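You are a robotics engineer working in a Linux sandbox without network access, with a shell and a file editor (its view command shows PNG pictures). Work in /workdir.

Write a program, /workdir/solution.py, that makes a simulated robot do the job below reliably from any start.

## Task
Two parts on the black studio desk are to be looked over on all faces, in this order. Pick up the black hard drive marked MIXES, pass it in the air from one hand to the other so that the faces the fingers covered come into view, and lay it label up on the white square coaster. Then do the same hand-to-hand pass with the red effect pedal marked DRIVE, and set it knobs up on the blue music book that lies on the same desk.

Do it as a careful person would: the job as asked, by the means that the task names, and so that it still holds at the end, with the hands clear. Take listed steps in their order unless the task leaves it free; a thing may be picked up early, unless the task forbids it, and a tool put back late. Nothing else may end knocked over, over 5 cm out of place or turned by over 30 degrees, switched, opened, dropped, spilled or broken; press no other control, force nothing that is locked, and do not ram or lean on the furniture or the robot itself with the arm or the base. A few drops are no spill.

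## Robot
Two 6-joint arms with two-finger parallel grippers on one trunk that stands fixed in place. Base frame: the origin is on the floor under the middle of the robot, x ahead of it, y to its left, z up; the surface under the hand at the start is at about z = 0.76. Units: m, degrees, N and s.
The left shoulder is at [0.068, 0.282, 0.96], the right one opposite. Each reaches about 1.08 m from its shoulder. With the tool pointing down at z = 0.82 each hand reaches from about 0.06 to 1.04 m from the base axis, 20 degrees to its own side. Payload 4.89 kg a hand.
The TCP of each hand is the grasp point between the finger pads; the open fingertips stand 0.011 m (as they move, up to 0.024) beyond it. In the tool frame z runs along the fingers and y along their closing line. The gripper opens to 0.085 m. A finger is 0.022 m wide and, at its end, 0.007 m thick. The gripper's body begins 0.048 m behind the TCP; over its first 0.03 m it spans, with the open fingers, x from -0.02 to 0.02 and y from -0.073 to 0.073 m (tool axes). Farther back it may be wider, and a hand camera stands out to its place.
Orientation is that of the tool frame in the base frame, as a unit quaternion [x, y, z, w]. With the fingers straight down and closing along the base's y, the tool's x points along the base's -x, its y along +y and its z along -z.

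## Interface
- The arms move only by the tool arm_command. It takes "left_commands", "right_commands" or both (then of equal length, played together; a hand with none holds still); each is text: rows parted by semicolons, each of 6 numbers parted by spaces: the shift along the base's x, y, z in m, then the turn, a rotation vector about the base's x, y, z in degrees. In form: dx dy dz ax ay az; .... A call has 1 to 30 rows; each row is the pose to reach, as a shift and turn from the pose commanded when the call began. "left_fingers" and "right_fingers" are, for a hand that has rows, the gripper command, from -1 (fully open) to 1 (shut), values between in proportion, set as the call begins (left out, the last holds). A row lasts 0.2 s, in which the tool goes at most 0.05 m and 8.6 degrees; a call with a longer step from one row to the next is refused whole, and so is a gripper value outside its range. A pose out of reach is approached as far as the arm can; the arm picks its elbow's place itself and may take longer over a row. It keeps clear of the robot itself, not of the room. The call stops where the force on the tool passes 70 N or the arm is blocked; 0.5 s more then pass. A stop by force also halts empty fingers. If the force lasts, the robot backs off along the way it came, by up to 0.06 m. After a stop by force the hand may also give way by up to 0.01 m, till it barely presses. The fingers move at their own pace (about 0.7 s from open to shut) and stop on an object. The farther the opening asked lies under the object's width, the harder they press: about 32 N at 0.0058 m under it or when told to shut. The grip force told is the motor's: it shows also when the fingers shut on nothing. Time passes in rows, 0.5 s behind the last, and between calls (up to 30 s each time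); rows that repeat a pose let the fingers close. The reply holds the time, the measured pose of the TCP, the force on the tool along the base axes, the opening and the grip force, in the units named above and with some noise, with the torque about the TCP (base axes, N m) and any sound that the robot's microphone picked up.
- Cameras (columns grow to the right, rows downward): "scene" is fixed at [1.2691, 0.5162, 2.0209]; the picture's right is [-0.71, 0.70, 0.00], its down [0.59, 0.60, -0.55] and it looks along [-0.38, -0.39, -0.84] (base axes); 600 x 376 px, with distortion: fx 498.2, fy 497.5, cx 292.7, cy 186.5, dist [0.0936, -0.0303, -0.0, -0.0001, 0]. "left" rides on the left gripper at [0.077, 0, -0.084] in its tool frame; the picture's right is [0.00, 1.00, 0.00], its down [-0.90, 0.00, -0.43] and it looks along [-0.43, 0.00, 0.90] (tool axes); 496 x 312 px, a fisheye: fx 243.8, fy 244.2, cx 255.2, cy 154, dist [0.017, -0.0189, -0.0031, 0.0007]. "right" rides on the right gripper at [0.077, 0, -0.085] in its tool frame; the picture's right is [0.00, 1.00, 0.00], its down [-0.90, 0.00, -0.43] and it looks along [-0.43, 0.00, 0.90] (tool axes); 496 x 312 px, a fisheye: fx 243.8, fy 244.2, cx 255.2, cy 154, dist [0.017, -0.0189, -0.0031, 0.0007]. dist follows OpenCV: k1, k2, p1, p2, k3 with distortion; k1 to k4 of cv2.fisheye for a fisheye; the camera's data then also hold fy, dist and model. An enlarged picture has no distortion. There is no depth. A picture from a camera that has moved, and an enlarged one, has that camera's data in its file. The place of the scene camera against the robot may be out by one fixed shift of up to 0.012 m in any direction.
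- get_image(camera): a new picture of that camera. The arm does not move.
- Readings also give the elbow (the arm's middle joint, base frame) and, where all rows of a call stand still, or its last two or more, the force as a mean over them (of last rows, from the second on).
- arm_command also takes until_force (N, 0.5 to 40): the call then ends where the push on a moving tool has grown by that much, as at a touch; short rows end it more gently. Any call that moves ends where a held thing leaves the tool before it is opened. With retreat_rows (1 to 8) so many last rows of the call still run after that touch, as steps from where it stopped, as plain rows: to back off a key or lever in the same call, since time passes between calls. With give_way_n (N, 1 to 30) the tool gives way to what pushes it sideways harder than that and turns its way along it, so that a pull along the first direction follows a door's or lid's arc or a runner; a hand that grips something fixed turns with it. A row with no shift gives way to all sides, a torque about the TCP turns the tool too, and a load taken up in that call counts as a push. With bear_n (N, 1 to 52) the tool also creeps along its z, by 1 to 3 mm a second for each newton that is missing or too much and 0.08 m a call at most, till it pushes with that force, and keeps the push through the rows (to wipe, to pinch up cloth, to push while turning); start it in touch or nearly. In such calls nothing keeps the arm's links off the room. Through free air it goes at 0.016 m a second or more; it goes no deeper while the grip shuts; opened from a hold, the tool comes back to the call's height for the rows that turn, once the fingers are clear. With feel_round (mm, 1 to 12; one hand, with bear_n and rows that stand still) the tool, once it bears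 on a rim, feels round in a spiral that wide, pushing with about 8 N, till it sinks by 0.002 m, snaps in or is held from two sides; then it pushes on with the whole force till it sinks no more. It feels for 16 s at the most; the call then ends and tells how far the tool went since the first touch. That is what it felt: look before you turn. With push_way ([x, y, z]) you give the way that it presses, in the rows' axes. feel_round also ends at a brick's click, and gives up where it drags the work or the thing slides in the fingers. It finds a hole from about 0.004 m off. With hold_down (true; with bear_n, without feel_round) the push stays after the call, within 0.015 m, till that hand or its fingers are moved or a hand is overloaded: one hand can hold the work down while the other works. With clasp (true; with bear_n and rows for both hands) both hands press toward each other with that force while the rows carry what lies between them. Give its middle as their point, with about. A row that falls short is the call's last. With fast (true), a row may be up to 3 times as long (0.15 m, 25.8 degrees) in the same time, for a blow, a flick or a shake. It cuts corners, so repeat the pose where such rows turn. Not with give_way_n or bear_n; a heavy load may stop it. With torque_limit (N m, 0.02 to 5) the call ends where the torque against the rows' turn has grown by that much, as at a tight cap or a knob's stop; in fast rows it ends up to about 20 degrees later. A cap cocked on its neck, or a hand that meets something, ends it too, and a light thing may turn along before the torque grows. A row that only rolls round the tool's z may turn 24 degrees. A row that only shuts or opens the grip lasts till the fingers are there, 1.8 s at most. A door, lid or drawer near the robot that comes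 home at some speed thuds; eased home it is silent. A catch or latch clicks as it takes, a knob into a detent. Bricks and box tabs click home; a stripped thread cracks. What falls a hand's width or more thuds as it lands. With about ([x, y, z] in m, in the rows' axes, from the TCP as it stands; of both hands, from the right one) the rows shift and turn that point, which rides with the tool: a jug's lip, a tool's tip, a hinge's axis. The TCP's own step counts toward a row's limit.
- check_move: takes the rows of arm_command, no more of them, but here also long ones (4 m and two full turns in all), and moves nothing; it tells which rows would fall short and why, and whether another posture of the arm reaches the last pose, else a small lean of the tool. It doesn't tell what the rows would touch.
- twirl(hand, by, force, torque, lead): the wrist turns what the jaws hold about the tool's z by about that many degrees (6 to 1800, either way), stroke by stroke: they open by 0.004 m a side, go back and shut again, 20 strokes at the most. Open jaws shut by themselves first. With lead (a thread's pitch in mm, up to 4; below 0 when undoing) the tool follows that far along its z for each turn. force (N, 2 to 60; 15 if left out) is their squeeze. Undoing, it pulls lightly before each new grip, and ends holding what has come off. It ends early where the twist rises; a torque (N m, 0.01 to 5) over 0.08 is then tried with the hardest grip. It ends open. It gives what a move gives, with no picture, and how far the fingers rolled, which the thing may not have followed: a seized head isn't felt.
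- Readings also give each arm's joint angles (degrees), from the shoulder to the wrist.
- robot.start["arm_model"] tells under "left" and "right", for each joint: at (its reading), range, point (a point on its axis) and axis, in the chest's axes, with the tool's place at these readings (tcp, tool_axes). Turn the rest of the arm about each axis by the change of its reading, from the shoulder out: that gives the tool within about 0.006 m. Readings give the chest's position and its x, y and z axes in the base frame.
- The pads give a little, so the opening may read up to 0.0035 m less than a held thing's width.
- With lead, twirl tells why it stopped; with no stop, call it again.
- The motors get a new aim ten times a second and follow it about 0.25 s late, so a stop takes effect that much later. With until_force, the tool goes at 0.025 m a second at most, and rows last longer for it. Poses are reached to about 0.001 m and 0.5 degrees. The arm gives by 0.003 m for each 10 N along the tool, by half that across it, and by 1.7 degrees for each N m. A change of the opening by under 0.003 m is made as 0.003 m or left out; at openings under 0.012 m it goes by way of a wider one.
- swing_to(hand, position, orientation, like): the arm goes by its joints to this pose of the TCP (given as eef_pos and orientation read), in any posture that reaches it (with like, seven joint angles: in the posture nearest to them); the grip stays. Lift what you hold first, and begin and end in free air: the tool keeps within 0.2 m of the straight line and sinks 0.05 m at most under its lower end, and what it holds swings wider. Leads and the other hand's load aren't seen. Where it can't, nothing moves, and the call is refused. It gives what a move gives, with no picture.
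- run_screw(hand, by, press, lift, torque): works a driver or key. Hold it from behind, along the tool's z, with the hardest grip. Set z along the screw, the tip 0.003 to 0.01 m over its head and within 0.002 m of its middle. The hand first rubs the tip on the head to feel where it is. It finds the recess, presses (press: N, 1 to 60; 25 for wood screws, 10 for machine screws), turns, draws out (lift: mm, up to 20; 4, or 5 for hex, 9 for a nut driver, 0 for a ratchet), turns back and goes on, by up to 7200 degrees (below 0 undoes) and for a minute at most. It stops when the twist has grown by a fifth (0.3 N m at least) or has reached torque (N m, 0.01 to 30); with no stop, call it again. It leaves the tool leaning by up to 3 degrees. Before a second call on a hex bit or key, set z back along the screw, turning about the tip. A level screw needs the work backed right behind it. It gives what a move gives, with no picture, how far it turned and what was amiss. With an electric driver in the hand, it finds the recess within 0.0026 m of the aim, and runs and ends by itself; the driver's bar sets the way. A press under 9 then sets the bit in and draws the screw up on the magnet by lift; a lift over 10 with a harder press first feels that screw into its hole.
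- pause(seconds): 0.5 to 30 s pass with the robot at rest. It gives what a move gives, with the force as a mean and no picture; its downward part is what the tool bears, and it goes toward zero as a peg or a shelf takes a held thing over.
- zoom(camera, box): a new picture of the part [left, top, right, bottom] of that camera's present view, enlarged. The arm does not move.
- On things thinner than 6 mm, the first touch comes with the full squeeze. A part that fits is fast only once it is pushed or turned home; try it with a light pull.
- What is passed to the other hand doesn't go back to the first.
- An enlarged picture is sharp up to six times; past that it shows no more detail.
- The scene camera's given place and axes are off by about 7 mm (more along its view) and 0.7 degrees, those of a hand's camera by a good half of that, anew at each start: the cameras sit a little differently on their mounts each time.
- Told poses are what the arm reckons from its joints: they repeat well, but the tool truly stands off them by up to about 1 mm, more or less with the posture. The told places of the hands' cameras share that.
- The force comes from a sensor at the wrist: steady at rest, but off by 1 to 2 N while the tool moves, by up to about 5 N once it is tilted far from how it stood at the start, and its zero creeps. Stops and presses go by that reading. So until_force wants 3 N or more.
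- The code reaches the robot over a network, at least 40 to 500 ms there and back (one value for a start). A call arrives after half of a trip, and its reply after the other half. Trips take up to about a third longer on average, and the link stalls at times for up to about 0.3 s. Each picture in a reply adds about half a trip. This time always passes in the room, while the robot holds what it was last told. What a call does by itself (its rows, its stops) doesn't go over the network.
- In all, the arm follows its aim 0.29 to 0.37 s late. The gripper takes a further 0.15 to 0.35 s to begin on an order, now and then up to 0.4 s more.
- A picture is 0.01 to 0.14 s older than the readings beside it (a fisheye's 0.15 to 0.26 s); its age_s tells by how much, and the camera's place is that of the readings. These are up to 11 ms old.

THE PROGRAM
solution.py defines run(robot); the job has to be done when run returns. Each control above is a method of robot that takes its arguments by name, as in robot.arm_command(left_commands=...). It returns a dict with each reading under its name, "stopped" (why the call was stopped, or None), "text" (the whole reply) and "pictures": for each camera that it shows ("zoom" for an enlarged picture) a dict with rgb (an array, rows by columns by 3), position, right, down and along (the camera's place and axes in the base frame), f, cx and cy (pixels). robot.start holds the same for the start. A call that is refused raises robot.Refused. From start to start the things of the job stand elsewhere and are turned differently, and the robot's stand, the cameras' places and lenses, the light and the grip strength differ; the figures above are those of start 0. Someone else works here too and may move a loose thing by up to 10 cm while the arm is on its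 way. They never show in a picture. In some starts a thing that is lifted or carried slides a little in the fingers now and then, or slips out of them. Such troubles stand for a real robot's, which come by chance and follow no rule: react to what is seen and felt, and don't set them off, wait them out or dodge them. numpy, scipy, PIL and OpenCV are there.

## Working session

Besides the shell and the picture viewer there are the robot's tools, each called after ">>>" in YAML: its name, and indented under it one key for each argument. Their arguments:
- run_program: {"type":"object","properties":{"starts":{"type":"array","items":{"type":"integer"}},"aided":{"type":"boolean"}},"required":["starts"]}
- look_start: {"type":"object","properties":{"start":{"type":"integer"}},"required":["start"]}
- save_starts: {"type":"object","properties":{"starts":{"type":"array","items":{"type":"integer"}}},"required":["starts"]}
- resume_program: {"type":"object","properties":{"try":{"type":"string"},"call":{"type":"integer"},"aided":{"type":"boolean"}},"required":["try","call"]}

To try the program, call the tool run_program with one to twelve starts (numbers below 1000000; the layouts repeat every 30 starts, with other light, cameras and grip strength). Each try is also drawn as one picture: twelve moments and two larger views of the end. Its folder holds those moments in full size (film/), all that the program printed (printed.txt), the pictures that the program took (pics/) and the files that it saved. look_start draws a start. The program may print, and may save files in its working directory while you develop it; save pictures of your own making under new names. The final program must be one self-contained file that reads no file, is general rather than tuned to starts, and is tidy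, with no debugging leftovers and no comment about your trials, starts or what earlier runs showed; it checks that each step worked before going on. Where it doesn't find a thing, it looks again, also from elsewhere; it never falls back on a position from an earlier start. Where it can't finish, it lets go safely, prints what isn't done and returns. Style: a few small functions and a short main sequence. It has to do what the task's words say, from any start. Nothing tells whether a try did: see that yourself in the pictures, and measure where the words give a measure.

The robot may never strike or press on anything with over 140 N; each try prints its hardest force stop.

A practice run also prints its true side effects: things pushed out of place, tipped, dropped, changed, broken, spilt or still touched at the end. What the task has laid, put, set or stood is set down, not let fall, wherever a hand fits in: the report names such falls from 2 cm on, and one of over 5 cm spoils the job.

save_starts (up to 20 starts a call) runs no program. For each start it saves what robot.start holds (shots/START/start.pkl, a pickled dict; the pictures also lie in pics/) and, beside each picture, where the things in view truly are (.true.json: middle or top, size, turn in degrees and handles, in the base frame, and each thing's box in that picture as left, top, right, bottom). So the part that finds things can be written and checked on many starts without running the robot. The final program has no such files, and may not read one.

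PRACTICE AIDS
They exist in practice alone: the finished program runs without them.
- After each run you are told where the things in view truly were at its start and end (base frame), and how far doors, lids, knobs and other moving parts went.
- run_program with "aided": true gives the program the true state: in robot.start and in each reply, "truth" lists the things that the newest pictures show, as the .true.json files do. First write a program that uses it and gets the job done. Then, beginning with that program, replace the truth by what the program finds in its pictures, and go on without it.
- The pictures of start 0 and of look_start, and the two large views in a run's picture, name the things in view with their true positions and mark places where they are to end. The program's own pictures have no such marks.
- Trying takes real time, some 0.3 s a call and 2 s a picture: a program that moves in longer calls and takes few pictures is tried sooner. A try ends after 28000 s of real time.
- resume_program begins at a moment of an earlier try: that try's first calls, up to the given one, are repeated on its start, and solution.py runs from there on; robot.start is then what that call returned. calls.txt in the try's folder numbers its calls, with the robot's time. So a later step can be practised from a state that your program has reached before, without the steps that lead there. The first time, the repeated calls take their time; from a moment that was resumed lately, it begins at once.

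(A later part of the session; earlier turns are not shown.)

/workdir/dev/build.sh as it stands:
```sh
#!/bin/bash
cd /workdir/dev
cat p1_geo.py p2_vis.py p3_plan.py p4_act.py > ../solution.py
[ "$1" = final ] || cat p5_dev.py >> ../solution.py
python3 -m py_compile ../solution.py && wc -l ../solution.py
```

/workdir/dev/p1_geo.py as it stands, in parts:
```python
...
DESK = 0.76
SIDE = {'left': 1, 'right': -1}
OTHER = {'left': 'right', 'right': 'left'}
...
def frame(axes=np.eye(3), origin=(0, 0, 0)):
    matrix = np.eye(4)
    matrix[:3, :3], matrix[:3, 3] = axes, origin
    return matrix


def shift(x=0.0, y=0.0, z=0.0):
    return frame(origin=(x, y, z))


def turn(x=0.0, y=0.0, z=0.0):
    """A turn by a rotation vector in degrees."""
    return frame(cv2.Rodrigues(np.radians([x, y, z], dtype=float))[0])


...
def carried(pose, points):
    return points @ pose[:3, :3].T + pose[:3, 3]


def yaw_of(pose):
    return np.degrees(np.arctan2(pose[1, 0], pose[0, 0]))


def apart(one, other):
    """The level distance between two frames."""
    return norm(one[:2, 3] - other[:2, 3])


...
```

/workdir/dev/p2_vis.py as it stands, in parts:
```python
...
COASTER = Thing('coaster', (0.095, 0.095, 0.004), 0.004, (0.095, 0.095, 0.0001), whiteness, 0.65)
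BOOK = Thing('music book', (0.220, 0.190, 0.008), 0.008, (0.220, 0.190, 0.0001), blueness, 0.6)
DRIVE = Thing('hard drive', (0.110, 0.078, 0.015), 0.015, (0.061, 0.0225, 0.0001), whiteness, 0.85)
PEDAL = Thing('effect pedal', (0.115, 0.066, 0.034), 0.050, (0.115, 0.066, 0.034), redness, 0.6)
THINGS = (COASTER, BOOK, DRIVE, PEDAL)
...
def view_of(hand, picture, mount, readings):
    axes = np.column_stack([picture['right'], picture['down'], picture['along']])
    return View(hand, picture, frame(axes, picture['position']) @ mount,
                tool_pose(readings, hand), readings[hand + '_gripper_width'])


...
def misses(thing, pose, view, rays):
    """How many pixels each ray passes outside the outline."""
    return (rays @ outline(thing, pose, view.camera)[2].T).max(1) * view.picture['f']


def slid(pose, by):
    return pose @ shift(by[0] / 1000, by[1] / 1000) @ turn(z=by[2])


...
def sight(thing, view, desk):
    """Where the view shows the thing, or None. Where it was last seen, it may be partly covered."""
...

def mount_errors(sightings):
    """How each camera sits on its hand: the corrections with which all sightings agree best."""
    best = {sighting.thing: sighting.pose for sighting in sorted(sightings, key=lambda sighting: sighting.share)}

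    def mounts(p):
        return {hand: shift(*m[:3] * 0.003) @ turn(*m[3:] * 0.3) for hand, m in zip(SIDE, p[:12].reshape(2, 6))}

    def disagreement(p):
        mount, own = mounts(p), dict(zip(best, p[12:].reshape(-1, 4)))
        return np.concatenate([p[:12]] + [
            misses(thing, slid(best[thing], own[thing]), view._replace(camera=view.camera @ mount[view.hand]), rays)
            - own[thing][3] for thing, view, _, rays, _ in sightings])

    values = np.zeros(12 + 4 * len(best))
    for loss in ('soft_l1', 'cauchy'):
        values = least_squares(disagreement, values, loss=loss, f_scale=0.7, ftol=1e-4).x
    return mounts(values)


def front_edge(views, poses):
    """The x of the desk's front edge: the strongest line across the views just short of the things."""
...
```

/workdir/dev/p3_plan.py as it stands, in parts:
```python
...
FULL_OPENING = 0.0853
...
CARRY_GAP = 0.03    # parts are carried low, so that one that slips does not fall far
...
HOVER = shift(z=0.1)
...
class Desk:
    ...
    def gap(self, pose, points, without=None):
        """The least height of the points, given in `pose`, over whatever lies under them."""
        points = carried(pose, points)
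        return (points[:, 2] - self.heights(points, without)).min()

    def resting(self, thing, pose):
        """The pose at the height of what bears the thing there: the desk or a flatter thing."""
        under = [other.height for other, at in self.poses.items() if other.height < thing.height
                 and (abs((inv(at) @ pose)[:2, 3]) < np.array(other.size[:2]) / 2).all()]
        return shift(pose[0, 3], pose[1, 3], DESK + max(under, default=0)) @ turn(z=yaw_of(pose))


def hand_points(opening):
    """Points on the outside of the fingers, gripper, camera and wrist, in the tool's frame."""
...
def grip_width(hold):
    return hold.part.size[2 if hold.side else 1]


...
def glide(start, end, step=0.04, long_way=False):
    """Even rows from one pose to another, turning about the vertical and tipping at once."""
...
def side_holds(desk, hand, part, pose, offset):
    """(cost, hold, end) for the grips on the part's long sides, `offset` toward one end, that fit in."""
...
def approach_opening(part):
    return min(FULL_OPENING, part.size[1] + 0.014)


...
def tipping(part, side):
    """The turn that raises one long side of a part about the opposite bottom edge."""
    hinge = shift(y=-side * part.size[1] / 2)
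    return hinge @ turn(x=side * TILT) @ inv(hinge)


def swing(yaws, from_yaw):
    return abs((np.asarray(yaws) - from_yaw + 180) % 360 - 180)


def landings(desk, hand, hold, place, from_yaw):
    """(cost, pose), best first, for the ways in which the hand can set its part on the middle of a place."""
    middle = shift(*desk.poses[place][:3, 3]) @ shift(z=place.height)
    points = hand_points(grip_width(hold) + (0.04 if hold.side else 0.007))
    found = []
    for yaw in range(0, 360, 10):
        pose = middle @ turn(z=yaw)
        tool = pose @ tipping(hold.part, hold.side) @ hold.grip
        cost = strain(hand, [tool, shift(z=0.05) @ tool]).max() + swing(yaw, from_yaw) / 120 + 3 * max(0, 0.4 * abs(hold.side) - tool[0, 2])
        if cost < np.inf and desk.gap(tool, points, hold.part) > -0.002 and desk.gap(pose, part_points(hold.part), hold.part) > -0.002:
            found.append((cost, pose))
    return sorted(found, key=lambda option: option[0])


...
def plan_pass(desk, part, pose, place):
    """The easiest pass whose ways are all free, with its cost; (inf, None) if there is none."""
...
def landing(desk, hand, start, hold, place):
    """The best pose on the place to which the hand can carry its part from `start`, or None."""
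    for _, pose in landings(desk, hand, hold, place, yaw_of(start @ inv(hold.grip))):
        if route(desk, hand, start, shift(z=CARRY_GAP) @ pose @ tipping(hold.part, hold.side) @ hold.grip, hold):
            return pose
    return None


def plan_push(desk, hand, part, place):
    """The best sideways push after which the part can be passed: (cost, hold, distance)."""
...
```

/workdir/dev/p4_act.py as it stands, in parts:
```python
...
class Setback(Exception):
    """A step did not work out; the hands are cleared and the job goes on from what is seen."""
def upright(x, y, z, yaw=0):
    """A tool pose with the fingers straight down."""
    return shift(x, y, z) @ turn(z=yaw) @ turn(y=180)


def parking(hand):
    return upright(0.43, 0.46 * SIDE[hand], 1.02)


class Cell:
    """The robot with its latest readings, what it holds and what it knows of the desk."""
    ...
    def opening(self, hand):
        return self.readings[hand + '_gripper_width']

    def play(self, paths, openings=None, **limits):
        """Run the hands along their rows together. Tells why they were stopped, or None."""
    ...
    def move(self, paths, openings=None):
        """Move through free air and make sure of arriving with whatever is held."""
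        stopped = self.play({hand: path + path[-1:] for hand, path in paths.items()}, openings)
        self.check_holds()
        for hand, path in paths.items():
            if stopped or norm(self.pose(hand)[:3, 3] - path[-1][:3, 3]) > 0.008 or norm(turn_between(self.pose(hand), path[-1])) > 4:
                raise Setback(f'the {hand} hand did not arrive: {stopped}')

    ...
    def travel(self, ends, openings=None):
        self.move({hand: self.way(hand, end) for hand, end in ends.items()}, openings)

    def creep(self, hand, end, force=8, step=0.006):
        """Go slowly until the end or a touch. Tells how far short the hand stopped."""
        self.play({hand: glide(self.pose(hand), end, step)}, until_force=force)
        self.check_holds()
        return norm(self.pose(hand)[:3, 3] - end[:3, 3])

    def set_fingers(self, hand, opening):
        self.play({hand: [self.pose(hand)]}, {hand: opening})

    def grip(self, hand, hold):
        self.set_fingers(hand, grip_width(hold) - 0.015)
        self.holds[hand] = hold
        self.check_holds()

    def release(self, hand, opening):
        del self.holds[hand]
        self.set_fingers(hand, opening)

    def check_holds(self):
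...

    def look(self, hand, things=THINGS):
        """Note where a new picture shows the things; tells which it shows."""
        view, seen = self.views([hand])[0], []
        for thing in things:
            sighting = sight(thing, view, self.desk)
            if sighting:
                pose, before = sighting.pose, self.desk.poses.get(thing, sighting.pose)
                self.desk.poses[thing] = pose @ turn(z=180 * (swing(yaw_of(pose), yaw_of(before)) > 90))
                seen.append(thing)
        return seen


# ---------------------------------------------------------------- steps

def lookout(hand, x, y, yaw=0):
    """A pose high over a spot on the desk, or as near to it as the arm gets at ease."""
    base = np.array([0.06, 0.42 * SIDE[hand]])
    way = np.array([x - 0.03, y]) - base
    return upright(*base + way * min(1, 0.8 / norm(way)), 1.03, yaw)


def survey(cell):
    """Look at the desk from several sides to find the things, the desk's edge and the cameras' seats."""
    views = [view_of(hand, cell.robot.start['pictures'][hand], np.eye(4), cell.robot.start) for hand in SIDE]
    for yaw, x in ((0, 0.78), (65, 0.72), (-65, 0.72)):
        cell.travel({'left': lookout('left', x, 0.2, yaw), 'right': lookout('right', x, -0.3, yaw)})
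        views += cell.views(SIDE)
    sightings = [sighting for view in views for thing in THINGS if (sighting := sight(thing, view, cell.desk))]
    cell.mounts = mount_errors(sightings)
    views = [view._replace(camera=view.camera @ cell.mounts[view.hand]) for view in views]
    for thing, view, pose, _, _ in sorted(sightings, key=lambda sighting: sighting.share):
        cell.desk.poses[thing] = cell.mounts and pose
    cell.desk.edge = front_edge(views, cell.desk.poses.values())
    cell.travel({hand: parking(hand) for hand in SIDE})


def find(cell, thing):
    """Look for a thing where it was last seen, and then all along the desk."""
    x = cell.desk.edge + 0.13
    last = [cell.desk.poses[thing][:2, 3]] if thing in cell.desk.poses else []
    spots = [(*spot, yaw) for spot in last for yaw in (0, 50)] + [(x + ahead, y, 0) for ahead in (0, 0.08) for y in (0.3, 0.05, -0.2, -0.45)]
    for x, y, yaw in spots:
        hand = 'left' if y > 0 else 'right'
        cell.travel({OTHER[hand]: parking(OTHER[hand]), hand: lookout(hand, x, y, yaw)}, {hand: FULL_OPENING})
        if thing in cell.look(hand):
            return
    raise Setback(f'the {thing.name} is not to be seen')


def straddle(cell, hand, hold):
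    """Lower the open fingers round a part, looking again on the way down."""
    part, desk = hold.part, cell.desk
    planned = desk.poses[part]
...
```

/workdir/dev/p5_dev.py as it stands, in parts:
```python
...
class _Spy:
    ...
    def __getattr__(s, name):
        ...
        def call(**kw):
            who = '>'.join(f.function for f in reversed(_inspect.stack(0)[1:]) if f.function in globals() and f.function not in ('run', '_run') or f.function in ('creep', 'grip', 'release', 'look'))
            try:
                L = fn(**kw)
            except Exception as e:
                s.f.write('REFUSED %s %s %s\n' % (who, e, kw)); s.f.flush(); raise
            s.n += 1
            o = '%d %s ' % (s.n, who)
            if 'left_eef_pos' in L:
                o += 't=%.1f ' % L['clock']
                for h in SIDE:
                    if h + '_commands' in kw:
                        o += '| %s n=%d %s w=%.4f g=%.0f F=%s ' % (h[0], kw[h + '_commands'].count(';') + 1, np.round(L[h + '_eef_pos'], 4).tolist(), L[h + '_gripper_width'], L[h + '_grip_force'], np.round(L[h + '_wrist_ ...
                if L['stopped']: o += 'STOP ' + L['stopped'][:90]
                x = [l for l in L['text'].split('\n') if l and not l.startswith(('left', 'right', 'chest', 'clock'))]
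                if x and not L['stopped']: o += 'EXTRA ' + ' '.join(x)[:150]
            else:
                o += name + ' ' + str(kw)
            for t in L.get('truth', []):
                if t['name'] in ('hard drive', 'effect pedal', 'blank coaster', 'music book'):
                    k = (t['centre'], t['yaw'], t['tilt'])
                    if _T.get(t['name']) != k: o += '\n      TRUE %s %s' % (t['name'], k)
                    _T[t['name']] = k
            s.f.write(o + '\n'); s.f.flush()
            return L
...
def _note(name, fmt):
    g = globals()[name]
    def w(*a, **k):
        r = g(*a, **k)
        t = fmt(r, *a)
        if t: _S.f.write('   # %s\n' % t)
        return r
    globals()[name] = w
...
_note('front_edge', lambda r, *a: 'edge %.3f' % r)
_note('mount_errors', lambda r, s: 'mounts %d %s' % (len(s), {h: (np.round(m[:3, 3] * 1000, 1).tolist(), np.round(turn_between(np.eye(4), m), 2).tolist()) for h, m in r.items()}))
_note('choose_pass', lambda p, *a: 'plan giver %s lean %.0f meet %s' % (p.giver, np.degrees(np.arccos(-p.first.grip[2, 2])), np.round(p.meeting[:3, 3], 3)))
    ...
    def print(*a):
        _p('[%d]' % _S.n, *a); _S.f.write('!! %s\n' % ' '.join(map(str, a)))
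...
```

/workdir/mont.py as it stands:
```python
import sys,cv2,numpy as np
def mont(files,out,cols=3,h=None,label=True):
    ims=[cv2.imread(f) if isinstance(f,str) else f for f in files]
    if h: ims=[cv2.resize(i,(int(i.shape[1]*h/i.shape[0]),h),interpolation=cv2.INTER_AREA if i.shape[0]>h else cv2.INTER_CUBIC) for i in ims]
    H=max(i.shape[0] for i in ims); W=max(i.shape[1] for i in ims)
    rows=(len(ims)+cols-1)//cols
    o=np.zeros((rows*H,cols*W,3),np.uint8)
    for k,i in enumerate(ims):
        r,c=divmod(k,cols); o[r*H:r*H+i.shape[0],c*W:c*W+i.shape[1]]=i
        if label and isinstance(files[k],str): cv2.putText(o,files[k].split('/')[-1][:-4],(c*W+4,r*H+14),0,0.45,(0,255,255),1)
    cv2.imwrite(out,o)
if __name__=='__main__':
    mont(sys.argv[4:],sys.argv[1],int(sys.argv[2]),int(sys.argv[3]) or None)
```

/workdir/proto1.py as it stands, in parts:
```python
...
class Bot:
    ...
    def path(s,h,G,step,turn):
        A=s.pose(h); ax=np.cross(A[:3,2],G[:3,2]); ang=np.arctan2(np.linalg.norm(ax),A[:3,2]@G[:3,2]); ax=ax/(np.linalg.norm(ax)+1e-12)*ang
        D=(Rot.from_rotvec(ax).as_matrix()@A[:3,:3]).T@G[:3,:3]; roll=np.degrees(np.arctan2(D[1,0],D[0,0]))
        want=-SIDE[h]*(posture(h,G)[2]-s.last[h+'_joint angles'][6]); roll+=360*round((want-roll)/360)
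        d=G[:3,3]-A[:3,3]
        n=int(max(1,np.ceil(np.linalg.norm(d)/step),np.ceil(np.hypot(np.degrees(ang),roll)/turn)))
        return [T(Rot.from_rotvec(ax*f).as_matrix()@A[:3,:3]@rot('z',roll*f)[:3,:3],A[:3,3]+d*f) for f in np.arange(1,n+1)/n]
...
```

View /workdir/runs/007_start10/film.png

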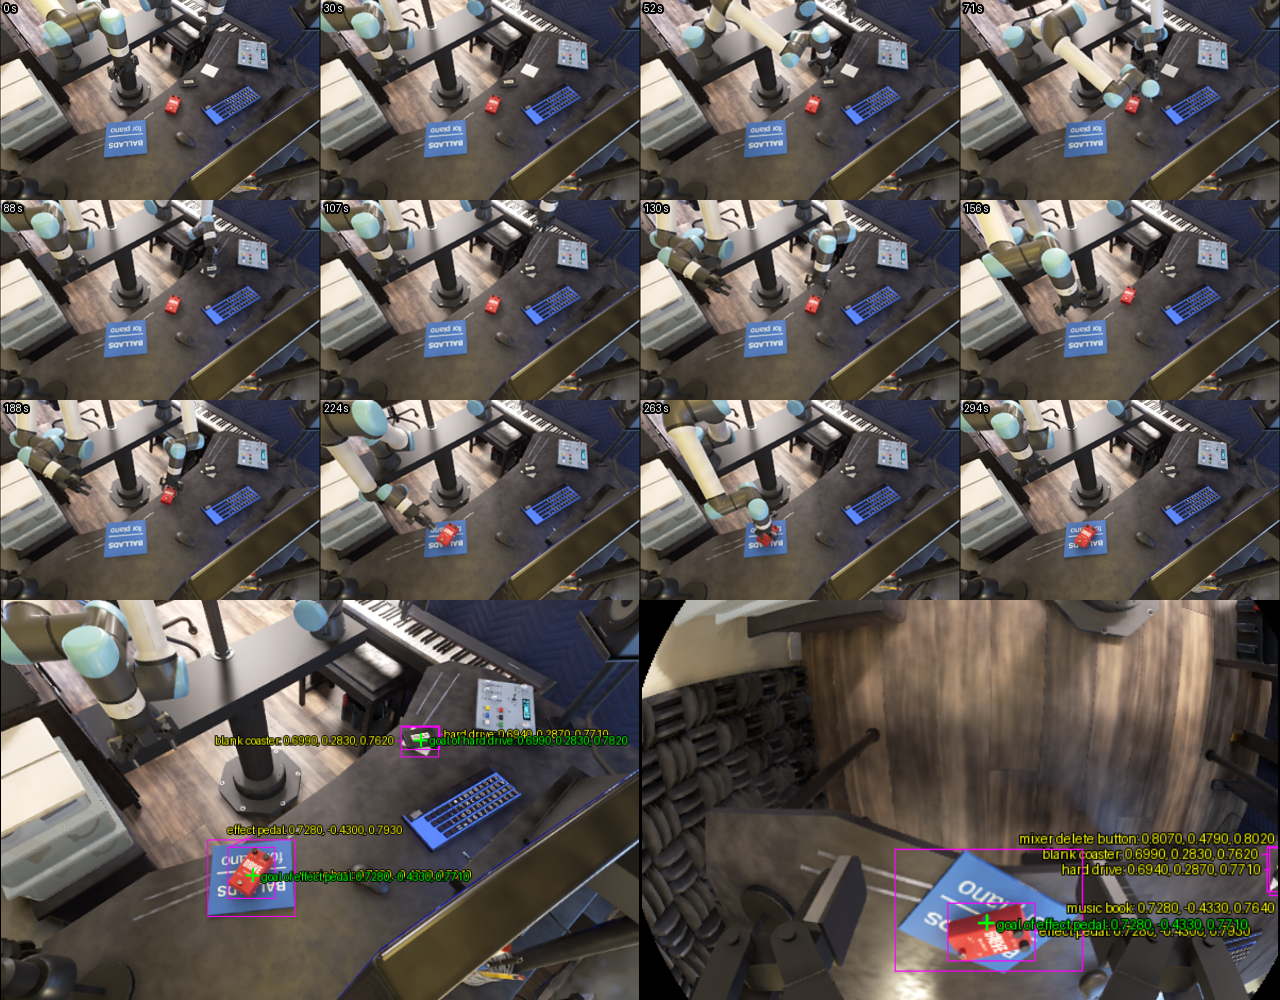

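```bash
cd /workdir && grep -E "# saw|get_image|mounts" runs/007_start10/trace.txt | sed -E "s/get_image.*//" | cut -c1-100 | awk '/mounts/{p=1} p' | head -120; ls runs/007_start10/pics | grep png | tr '\n' ' '; python3 mont.py my/m.png 3 312 runs/007_start10/pics/{023,027,037,046,059,063,081,091,122}_*.png
```

```text
   # mounts 21 {'left': ([-2.3, 0.6, 1.7], [0.13, 0.81, -0.21]), 'right': ([1.6, 1.0, -0.5], [0.59, 
16 find>look 
   # saw coaster l 0.6979 0.2828 z0.760 yaw 17.3 share 0.98
   # saw hard drive l 0.6810 0.0961 z0.760 yaw 56.2 share 1.00
   # saw effect pedal l 0.7454 -0.1005 z0.760 yaw 118.3 share 1.00
19 find>look 
   # saw coaster l 0.6977 0.2838 z0.760 yaw 17.3 share 0.98
   # saw music book l 0.7264 -0.4217 z0.760 yaw 55.4 share 0.45
   # saw hard drive l 0.6807 0.0961 z0.760 yaw 56.1 share 1.00
   # saw effect pedal l 0.7448 -0.1016 z0.760 yaw 117.8 share 0.96
23 pick_and_pass>straddle>look 
   # saw coaster r 0.6985 0.2832 z0.760 yaw 16.8 share 0.69
   # saw hard drive r 0.6808 0.0962 z0.760 yaw 55.8 share 1.00
27 pick_and_pass>straddle>look 
   # saw coaster r 0.6990 0.2853 z0.760 yaw 16.9 share 0.72
   # saw hard drive r 0.6815 0.0980 z0.760 yaw 55.9 share 1.00
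37 carry_to>look 
   # saw coaster l 0.6998 0.2846 z0.760 yaw 17.2 share 0.93
46 find>look 
   # saw coaster l 0.6978 0.2832 z0.760 yaw 17.3 share 0.52
   # saw hard drive l 0.6940 0.2869 z0.764 yaw 61.5 share 1.00
   # saw effect pedal l 0.7458 -0.1007 z0.760 yaw 118.1 share 1.00
49 find>look 
   # saw coaster l 0.6978 0.2833 z0.760 yaw 17.4 share 0.48
   # saw hard drive l 0.6939 0.2869 z0.764 yaw 61.8 share 1.00
   # saw effect pedal l 0.7456 -0.1006 z0.760 yaw 118.2 share 1.00
52 find>look 
   # saw music book r 0.7279 -0.4342 z0.760 yaw 55.0 share 1.00
   # saw effect pedal r 0.7453 -0.1001 z0.760 yaw 117.5 share 0.92
55 find>look 
   # saw coaster r 0.6981 0.2825 z0.760 yaw 17.0 share 0.53
   # saw music book r 0.7274 -0.4346 z0.760 yaw 54.5 share 0.83
   # saw hard drive r 0.6943 0.2876 z0.764 yaw 61.1 share 1.00
   # saw effect pedal r 0.7453 -0.1029 z0.760 yaw 117.7 share 0.95
59 pick_and_pass>straddle>look 
   # saw music book l 0.7268 -0.4231 z0.760 yaw 54.5 share 0.69
   # saw effect pedal l 0.7440 -0.1048 z0.760 yaw 118.0 share 0.94
63 pick_and_pass>straddle>look 
   # saw music book l 0.7260 -0.4213 z0.760 yaw 54.3 share 0.64
   # saw effect pedal l 0.6782 -0.0819 z0.760 yaw 118.0 share 0.85
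70 find>look 
   # saw music book r 0.7282 -0.4343 z0.760 yaw 55.0 share 1.00
   # saw effect pedal r 0.6790 -0.0759 z0.760 yaw 117.9 share 0.82
73 find>look 
   # saw coaster r 0.6979 0.2830 z0.760 yaw 17.3 share 0.55
   # saw music book r 0.7269 -0.4342 z0.760 yaw 54.7 share 0.95
   # saw hard drive r 0.6943 0.2880 z0.764 yaw 61.3 share 1.00
   # saw effect pedal r 0.6794 -0.0789 z0.760 yaw 118.1 share 0.96
77 pick_and_pass>straddle>look 
   # saw music book l 0.7255 -0.4224 z0.760 yaw 55.3 share 0.69
   # saw effect pedal l 0.6787 -0.0815 z0.760 yaw 118.1 share 0.98
81 pick_and_pass>straddle>look 
   # saw music book l 0.7244 -0.4203 z0.760 yaw 55.3 share 0.71
   # saw effect pedal l 0.6791 -0.0825 z0.760 yaw 118.0 share 0.97
91 carry_to>look 
105 find>look 
   # saw music book r 0.7282 -0.4343 z0.760 yaw 55.0 share 1.00
   # saw effect pedal r 0.7301 -0.4169 z0.768 yaw 109.7 share 0.92
108 find>look 
   # saw music book r 0.7282 -0.4343 z0.760 yaw 55.0 share 1.00
   # saw effect pedal r 0.7300 -0.4170 z0.768 yaw 109.4 share 0.95
112 pick_again>straddle>look 
   # saw music book r 0.7291 -0.4341 z0.760 yaw 54.9 share 0.83
   # saw effect pedal r 0.7299 -0.4189 z0.768 yaw 108.8 share 0.97
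116 pick_again>straddle>look 
   # saw music book r 0.7292 -0.4338 z0.760 yaw 54.9 share 0.61
   # saw effect pedal r 0.7302 -0.4194 z0.768 yaw 108.7 share 0.97
122 carry_to>look 
   # saw music book r 0.7292 -0.4331 z0.760 yaw 54.5 share 0.44
129 find>look 
   # saw music book r 0.7281 -0.4343 z0.760 yaw 55.0 share 1.00
   # saw effect pedal r 0.7298 -0.4308 z0.768 yaw 110.7 share 0.94
132 find>look 
   # saw music book r 0.7279 -0.4339 z0.760 yaw 55.0 share 1.00
   # saw effect pedal r 0.7298 -0.4303 z0.768 yaw 110.6 share 0.91
000_left.png 000_right.png 000_scene.png 003_left.png 004_right.png 008_left.png 009_right.png 013_left.png 014_right.png 019_left.png 023_left.png 029_right.png 034_right.png 048_left.png 060_left.png 064_left.png 068_right.png 072_right.png 077_left.png 082_left.png 091_right.png 094_right.png 099_left.png 104_left.png 116_right.png 133_right.png 136_right.png 140_right.png 145_right.png 152_right.png 160_right.png 163_right.png [ WARN:0@0.014] global loadsave.cpp:275 findDecoder imread_('runs/007_start10/pics/027_*.png'): can't open/read file: check file path/integrity
[ WARN:0@0.014] global loadsave.cpp:275 findDecoder imread_('runs/007_start10/pics/037_*.png'): can't open/read file: check file path/integrity
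[ WARN:0@0.014] global loadsave.cpp:275 findDecoder imread_('runs/007_start10/pics/046_*.png'): can't open/read file: check file path/integrity
[ WARN:0@0.014] global loadsave.cpp:275 findDecoder imread_('runs/007_start10/pics/059_*.png'): can't open/read file: check file path/integrity
[ WARN:0@0.014] global loadsave.cpp:275 findDecoder imread_('runs/007_start10/pics/063_*.png'): can't open/read file: check file path/integrity
[ WARN:0@0.014] global loadsave.cpp:275 findDecoder imread_('runs/007_start10/pics/081_*.png'): can't open/read file: check file path/integrity
[ WARN:0@0.019] global loadsave.cpp:275 findDecoder imread_('runs/007_start10/pics/122_*.png'): can't open/read file: check file path/integrity
Traceback (most recent call last):
  File "/workdir/mont.py", line 13, in <module>
    mont(sys.argv[4:],sys.argv[1],int(sys.argv[2]),int(sys.argv[3]) or None)
    ~~~~^^^^^^^^^^^^^^^^^^^^^^^^^^^^^^^^^^^^^^^^^^^^^^^^^^^^^^^^^^^^^^^^^^^^
  File "/workdir/mont.py", line 4, in mont
    if h: ims=[cv2.resize(i,(int(i.shape[1]*h/i.shape[0]),h),interpolation=cv2.INTER_AREA if i.shape[0]>h else cv2.INTER_CUBIC) for i in ims]
                                 ^^^^^^^
AttributeError: 'NoneType' object has no attribute 'shape'
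```

View /workdir/my/m.png

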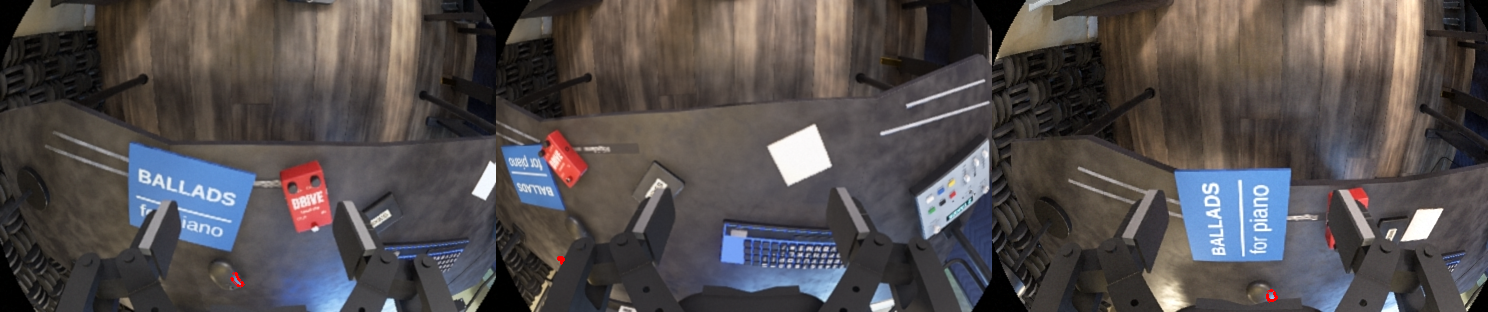

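```bash
cd /workdir && python3 mont.py my/m.png 3 312 runs/007_start10/pics/{029,034,048,060,077,082,104,116,152}_*.png
```

```text
(no output)
```

View /workdir/my/m.png

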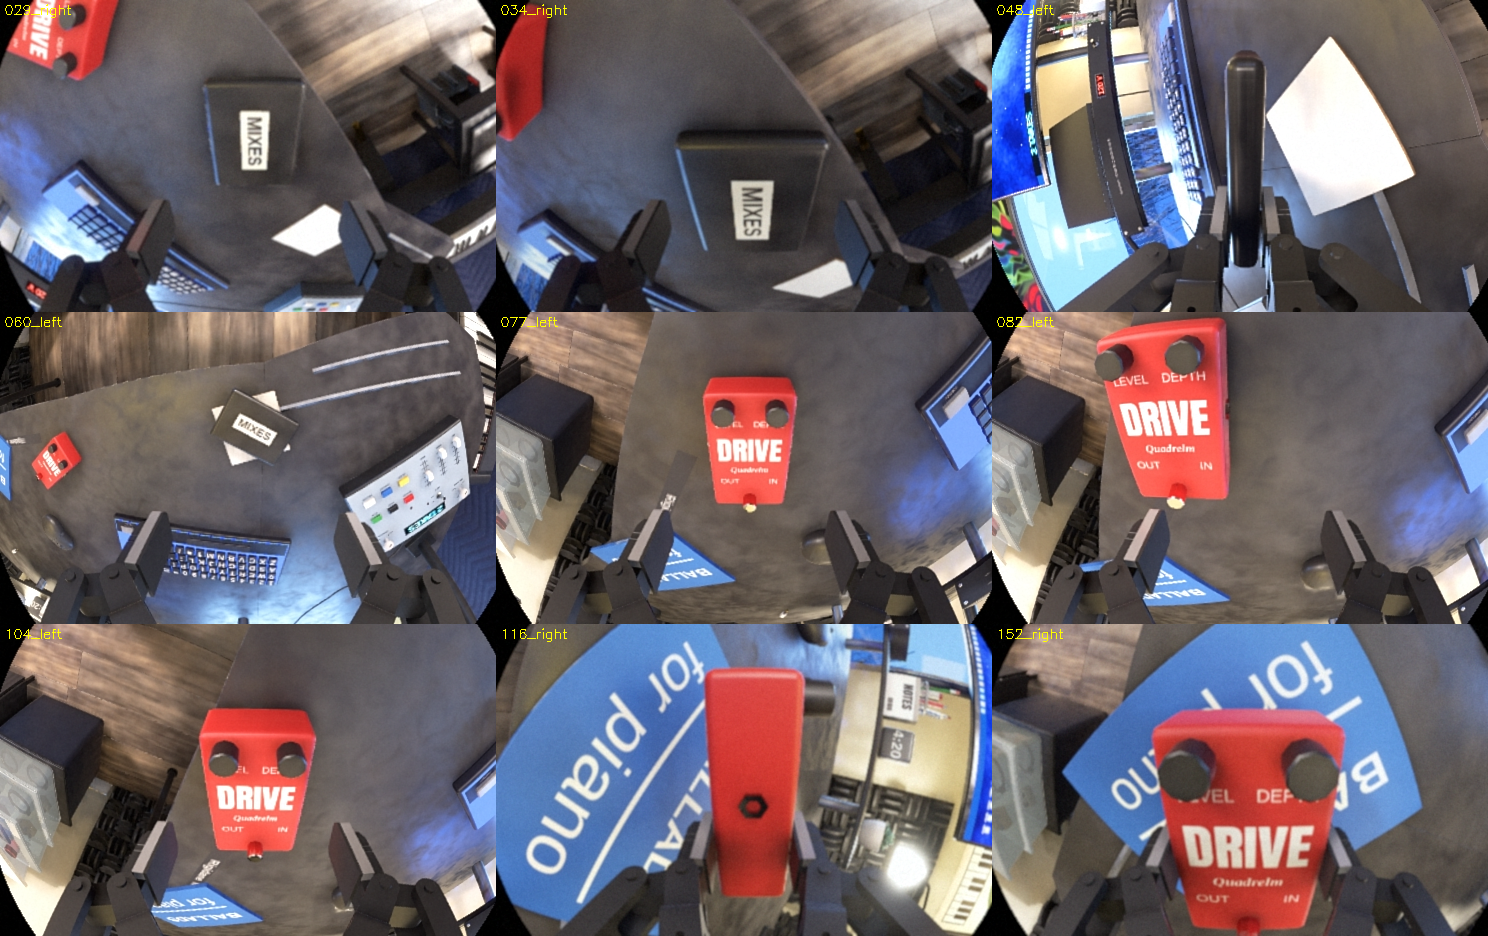

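```bash
cd /workdir/dev && python3 - <<'EOF'
s=open('p2_vis.py').read()
s=s.replace("(0.115, 0.066, 0.034)","(0.115, 0.066, 0.036)")
open('p2_vis.py','w').write(s)

s=open('p3_plan.py').read()
s=s.replace("""        pose = middle @ turn(z=yaw)
""","""        pose = middle @ turn(z=yaw) @ shift(y=-0.004 * hold.side)    # the lower finger draws it back a little
""")
open('p3_plan.py','w').write(s)

s=open('p4_act.py').read()
a=s.index("    def creep(self"); b=s.index("    def set_fingers")
s=s[:a]+'''    def creep(self, hand, path, force=8):
        """Go slowly until the path's end or a touch. Tells how far short the hand stopped."""
        self.play({hand: path}, until_force=force)
        self.check_holds()
        return norm(self.pose(hand)[:3, 3] - path[-1][:3, 3])

    def line(self, hand, end, step=0.006):
        return glide(self.pose(hand), end, step)

'''+s[b:]
a=s.index("    def look(self"); b=s.index("# ---------------------------------------------------------------- steps")
s=s[:a]+'''    def look(self, hand, things=THINGS):
        """Note where a new picture shows the things, and tell which it shows from steeply enough."""
        view, seen = self.views([hand])[0], set()
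        for thing in things:
            sighting = sight(thing, view, self.desk)
            if sighting and apart(sighting.pose, view.camera) < 1.4 * (view.camera[2, 3] - DESK):
                pose, before = sighting.pose, self.desk.poses.get(thing, sighting.pose)
                self.desk.poses[thing] = pose @ turn(z=180 * (swing(yaw_of(pose), yaw_of(before)) > 90))
                seen.add(thing)
        return seen


'''+s[b:]
a=s.index("# ---------------------------------------------------------------- steps")
s=s[:a]+'''# ---------------------------------------------------------------- steps

def lookout(hand, x, y, yaw=0):
    """A pose high over a spot on the desk, or as near to it as the arm gets at ease."""
    base = np.array([0.06, 0.42 * SIDE[hand]])
    way = np.array([x - 0.03, y]) - base
    return upright(*base + way * min(1, 0.8 / norm(way)), 1.03, yaw)


def survey(cell):
    """Look at the desk from several sides to find the things, the desk's edge and the cameras' seats."""
    views = [view_of(hand, cell.robot.start['pictures'][hand], np.eye(4), cell.robot.start) for hand in SIDE]
    for yaw, x in ((0, 0.78), (65, 0.72), (-65, 0.72)):
        cell.travel({'left': lookout('left', x, 0.2, yaw), 'right': lookout('right', x, -0.3, yaw)})
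        views += cell.views(SIDE)
    sightings = [sighting for view in views for thing in THINGS if (sighting := sight(thing, view, cell.desk))]
    if {sighting.view.hand for sighting in sightings} != set(SIDE):
        raise Setback('a hand camera shows none of the things')
    cell.mounts, cell.desk.poses = calibrate(sightings)
    views = [view._replace(camera=view.camera @ cell.mounts[view.hand]) for view in views]
    cell.desk.edge = front_edge(views, cell.desk.poses.values())
    return True


def find(cell, *things):
    """Look for things where they were last seen, and then all along the desk."""
    seen = set()
    for thing in things:
        last = [cell.desk.poses[thing][:2, 3]] if thing in cell.desk.poses else []
        spots = [(*spot, yaw) for spot in last for yaw in (0, 50)]
        spots += [(cell.desk.edge + depth, y, 0) for depth in (0.12, 0.24) for y in (0.35, 0.1, -0.15, -0.45)]
        while thing not in seen:
            if not spots:
                raise Setback(f'the {thing.name} is not to be seen')
            x, y, yaw = spots.pop(0)
            hand = nearer_hand(y)
            cell.travel({OTHER[hand]: parking(OTHER[hand]), hand: lookout(hand, x, y, yaw)}, {hand: FULL_OPENING})
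            seen |= cell.look(hand)


def nearer_hand(y):
    return 'left' if y > 0 else 'right'


def straddle(cell, hand, hold):
    """Lower the open fingers round a part, looking again on the way down."""
    part, desk = hold.part, cell.desk
    planned = desk.poses[part]
    cell.travel({hand: HOVER @ planned @ hold.grip}, {hand: approach_opening(part)})
    for height in (part.height + 0.01, 0):
        seen, pose = cell.look(hand), desk.poses[part]
        if part not in seen or apart(pose, planned) > 0.015 or swing(yaw_of(pose), yaw_of(planned)) > 8:
            raise Setback(f'the {part.name} is no longer where it was')
        goal = pose @ hold.grip
        if desk.gap(goal, hand_points(approach_opening(part)), part) < 0:
            raise Setback(f'there is no room for the fingers at the {part.name}')
        above = shift(z=cell.pose(hand)[2, 3] - goal[2, 3]) @ goal
        if cell.creep(hand, cell.line(hand, above) + [above] + glide(above, shift(z=height) @ goal, 0.005)) > 0.004:
            raise Setback(f'the fingers met something on the way down to the {part.name}')


def push_closer(cell, hand, hold, distance):
    """Slide a part sideways between open fingers, without taking hold of it."""
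    part = hold.part
    cell.travel({OTHER[hand]: parking(OTHER[hand])})
    straddle(cell, hand, hold)
    pose = cell.desk.poses[part]
    slack = pose[:3, 1] * np.sign(distance) * (approach_opening(part) - part.size[1]) / 2
    cell.creep(hand, cell.line(hand, shift(*slack) @ pose @ shift(y=distance) @ hold.grip), force=15)
    centred = shift(*-slack) @ cell.pose(hand)
    cell.desk.poses[part] = centred @ inv(hold.grip)
    cell.move({hand: cell.line(hand, centred) + [centred] + glide(centred, HOVER @ centred, 0.02)})


def choose_pass(cell, part, place):
    """Plan the pass, first pushing the part nearer if it lies too far from the hand that should begin."""
    desk = cell.desk
    cost, plan = plan_pass(desk, part, desk.poses[part], place)
    if cost > 4:
        hand = nearer_hand(desk.poses[part][1, 3])
        push_cost, hold, distance = plan_push(desk, hand, part, place)
        if push_cost + 1.5 < cost:
            push_closer(cell, hand, hold, distance)
            find(cell, part)
            _, plan = plan_pass(desk, part, desk.poses[part], place)
    if plan is None:
        raise Setback(f'no pass of the {part.name} is within reach')
    return plan


def pick_and_pass(cell, plan):
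    """Pick the part up by its long sides and let the other hand take it by top and bottom."""
    giver, first, second, meeting = plan
    taker, take = OTHER[giver], meeting @ second.grip
    waiting = frame(take[:3, :3], parking(taker)[:3, 3] + (0.06, 0, -0.05))
    cell.travel({giver: parking(giver), taker: waiting}, {taker: grip_width(second) + 0.04})
    straddle(cell, giver, first)
    cell.grip(giver, first)
    carry = cell.way(giver, meeting @ first.grip)
    approach = cell.way(taker, take @ shift(z=-0.1)) + glide(take @ shift(z=-0.1), take @ shift(z=-0.035), 0.025)
    cell.move({giver: carry, taker: [cell.pose(taker)] * max(0, len(carry) + 5 - len(approach)) + approach})
    if cell.creep(taker, cell.line(taker, cell.pose(giver) @ inv(first.grip) @ second.grip), force=6) > 0.008:
        raise Setback(f'the {taker} hand met the {first.part.name} on its way in')
    cell.grip(taker, second)
    cell.release(giver, approach_opening(first.part))
    cell.check_holds()
    return taker


def pick_again(cell, hand, part, place):
    """Take up by its long sides a part that has changed hands but does not yet lie right."""
    pose = cell.desk.poses[part]
    holds = [hold for _, hold, _ in sorted(side_holds(cell.desk, hand, part, pose, 0), key=lambda option: option[0])
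             if landing(cell.desk, hand, pose @ hold.grip, hold, place) is not None]
    if not holds:
        return False
    cell.travel({OTHER[hand]: parking(OTHER[hand])})
    straddle(cell, hand, holds[0])
    cell.grip(hand, holds[0])
    return True


def carry_to(cell, hand, place):
    """Bring the held part over its place while the other hand leaves; tells the pose to set it down in."""
    hold, other = cell.holds[hand], OTHER[hand]
    leave = cell.line(other, cell.pose(other) @ shift(z=-0.07 * abs(hold.side)), 0.025)
    wait, leave = [cell.pose(hand)] * (len(leave) + 1), leave + cell.way(other, parking(other), leave[-1])
    for _ in range(3):
        aimed_at, pose = cell.desk.poses[place], landing(cell.desk, hand, cell.pose(hand), hold, place)
        if pose is None:
            raise Setback(f'the {hand} hand cannot reach the {place.name}')
        cell.move({other: leave, hand: wait + cell.way(hand, shift(z=CARRY_GAP) @ tool_at(pose, hold))})
        cell.look(hand, [place])
        if apart(cell.desk.poses[place], aimed_at) < 0.006:
            return pose
        wait, leave = [], leave[-1:]
    raise Setback(f'the {place.name} does not stay in one place')


def set_down(cell, hand, pose):
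    """Lower the held part until it touches, let it settle flat and draw the hand away."""
    hold = cell.holds[hand]
    near, beyond = (shift(z=z) @ tool_at(pose, hold) for z in (0.012, -0.01))
    cell.creep(hand, cell.line(hand, near, 0.005) + glide(near, beyond, 0.002), force=4)
    cell.desk.poses[hold.part] = pose
    if hold.side:
        cell.release(hand, grip_width(hold) + 0.015)
        cell.set_fingers(hand, grip_width(hold) + 0.04)
        tips = carried(cell.pose(hand), hand_points(cell.opening(hand)))
        low = shift(z=pose[2, 3] + 0.002 - tips[:, 2].min()) @ cell.pose(hand)
        out = shift(*0.03 * hold.side * pose[:3, 1]) @ low
        cell.move({hand: cell.line(hand, low, 0.003) + glide(low, out, 0.004) + glide(out, out @ shift(z=-0.04), 0.015)})
    else:
        cell.release(hand, approach_opening(hold.part))
    cell.move({hand: cell.line(hand, HOVER @ cell.pose(hand), 0.02)})


def clear_hands(cell):
    """Draw empty hands back, set down what is still held, and park."""
    if len(cell.holds) == 2:
        taker = next(hand for hand, hold in cell.holds.items() if hold.side)
        cell.release(taker, cell.opening(taker) + 0.02)
    for hand in sorted(SIDE, key=lambda hand: hand in cell.holds):
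        if hand in cell.holds:
            hold = cell.holds[hand]
            pose = cell.desk.resting(hold.part, cell.pose(hand) @ inv(hold.grip))
            cell.travel({hand: shift(z=CARRY_GAP) @ tool_at(pose, hold)})
            set_down(cell, hand, pose)
        cell.set_fingers(hand, cell.opening(hand) + 0.02)
        back = cell.pose(hand) @ shift(z=-0.06 * (cell.pose(hand)[2, 3] < DESK + 0.15))
        cell.move({hand: cell.line(hand, back, 0.02) + cell.way(hand, parking(hand), back)})
    return True


class Job:
    """One part's way to its place, and how far it has got."""

    def __init__(self, part, place):
        self.part, self.place = part, place
        self.taker, self.laid, self.done = None, False, False

    def step(self, cell):
        """Look, then do what is still missing. Tells whether nothing was."""
        part, place = self.part, self.place
        self.done = False
        find(cell, part, place)
        self.done = self.laid and apart(cell.desk.poses[part], cell.desk.poses[place]) < 0.012
        if not self.done:
            self.laid = False
            if not (self.taker and pick_again(cell, self.taker, part, place)):
                self.taker = pick_and_pass(cell, choose_pass(cell, part, place))
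            set_down(cell, self.taker, carry_to(cell, self.taker, place))
            self.laid = True
        return self.done


def persist(cell, step, tries):
    """Repeat a step until it tells that it is done, clearing the hands after each setback."""
    upset = False
    for _ in range(tries):
        try:
            if upset:
                clear_hands(cell)
            upset = False
            if step(cell):
                return True
        except (Setback, cell.robot.Refused) as setback:
            print(f'Setback: {setback}.')
            upset = True
    return False


def run(robot):
    cell = Cell(robot)
    drive, pedal = Job(DRIVE, COASTER), Job(PEDAL, BOOK)
    if persist(cell, survey, 3):
        for job in (drive, pedal, drive):    # the drive gets a last look, to see that it still lies right
            if not persist(cell, job.step, 16):
                break
    persist(cell, clear_hands, 3)
    for job in (drive, pedal):
        print(f'{"Done" if job.done else "Not done"}: passing the {job.part.name} and setting it on the {job.place.name}.')
'''
open('p4_act.py','w').write(s)

s=open('p3_plan.py').read()
s=s.replace('''def swing(yaws''','''def tool_at(pose, hold):
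    """The tool's pose when the held part first touches down to come to lie in `pose`."""
    return pose @ tipping(hold.part, hold.side) @ hold.grip


def swing(yaws''')
s=s.replace("tool = pose @ tipping(hold.part, hold.side) @ hold.grip","tool = tool_at(pose, hold)").replace("shift(z=CARRY_GAP) @ pose @ tipping(hold.part, hold.side) @ hold.grip","shift(z=CARRY_GAP) @ tool_at(pose, hold)")
open('p3_plan.py','w').write(s)

s=open('p2_vis.py').read()
s=s.replace('''def mount_errors(sightings):
    """How each camera sits on its hand: the corrections with which all sightings agree best."""''','''def calibrate(sightings):
    """The corrections to each camera's seat, and the things' poses, with which all sightings agree best."""''')
s=s.replace('''    def mounts(p):
        return {hand: shift(*m[:3] * 0.003) @ turn(*m[3:] * 0.3) for hand, m in zip(SIDE, p[:12].reshape(2, 6))}

    def disagreement(p):
        mount, own = mounts(p), dict(zip(best, p[12:].reshape(-1, 4)))
        return np.concatenate([p[:12]] + [
            misses(thing, slid(best[thing], own[thing]), view._replace(camera=view.camera @ mount[view.hand]), rays)
            - own[thing][3] for thing, view, _, rays, _ in sightings])
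''','''    def unpack(p):
        own = dict(zip(best, p[12:].reshape(-1, 4)))
        return ({hand: shift(*m[:3] * 0.003) @ turn(*m[3:] * 0.3) for hand, m in zip(SIDE, p[:12].reshape(2, 6))},
                {thing: slid(best[thing], own[thing]) for thing in best}, {thing: own[thing][3] for thing in best})

    def disagreement(p):
        mounts, poses, blur = unpack(p)
        return np.concatenate([p[:12]] + [
            misses(thing, poses[thing], view._replace(camera=view.camera @ mounts[view.hand]), rays) - blur[thing]
            for thing, view, _, rays, _ in sightings])
''').replace("    return mounts(values)","    return unpack(values)[:2]")
open('p2_vis.py','w').write(s)
s=open('p5_dev.py').read()
s=s.replace("_note('mount_errors', lambda r, s:","_note('calibrate', lambda r, s:").replace("in r.items()}))","in r[0].items()}))")
s=s.replace("('run', '_run')","('run', '_run', 'persist')")
open('p5_dev.py','w').write(s)
EOF
./build.sh
```

```text
864 ../solution.py
```

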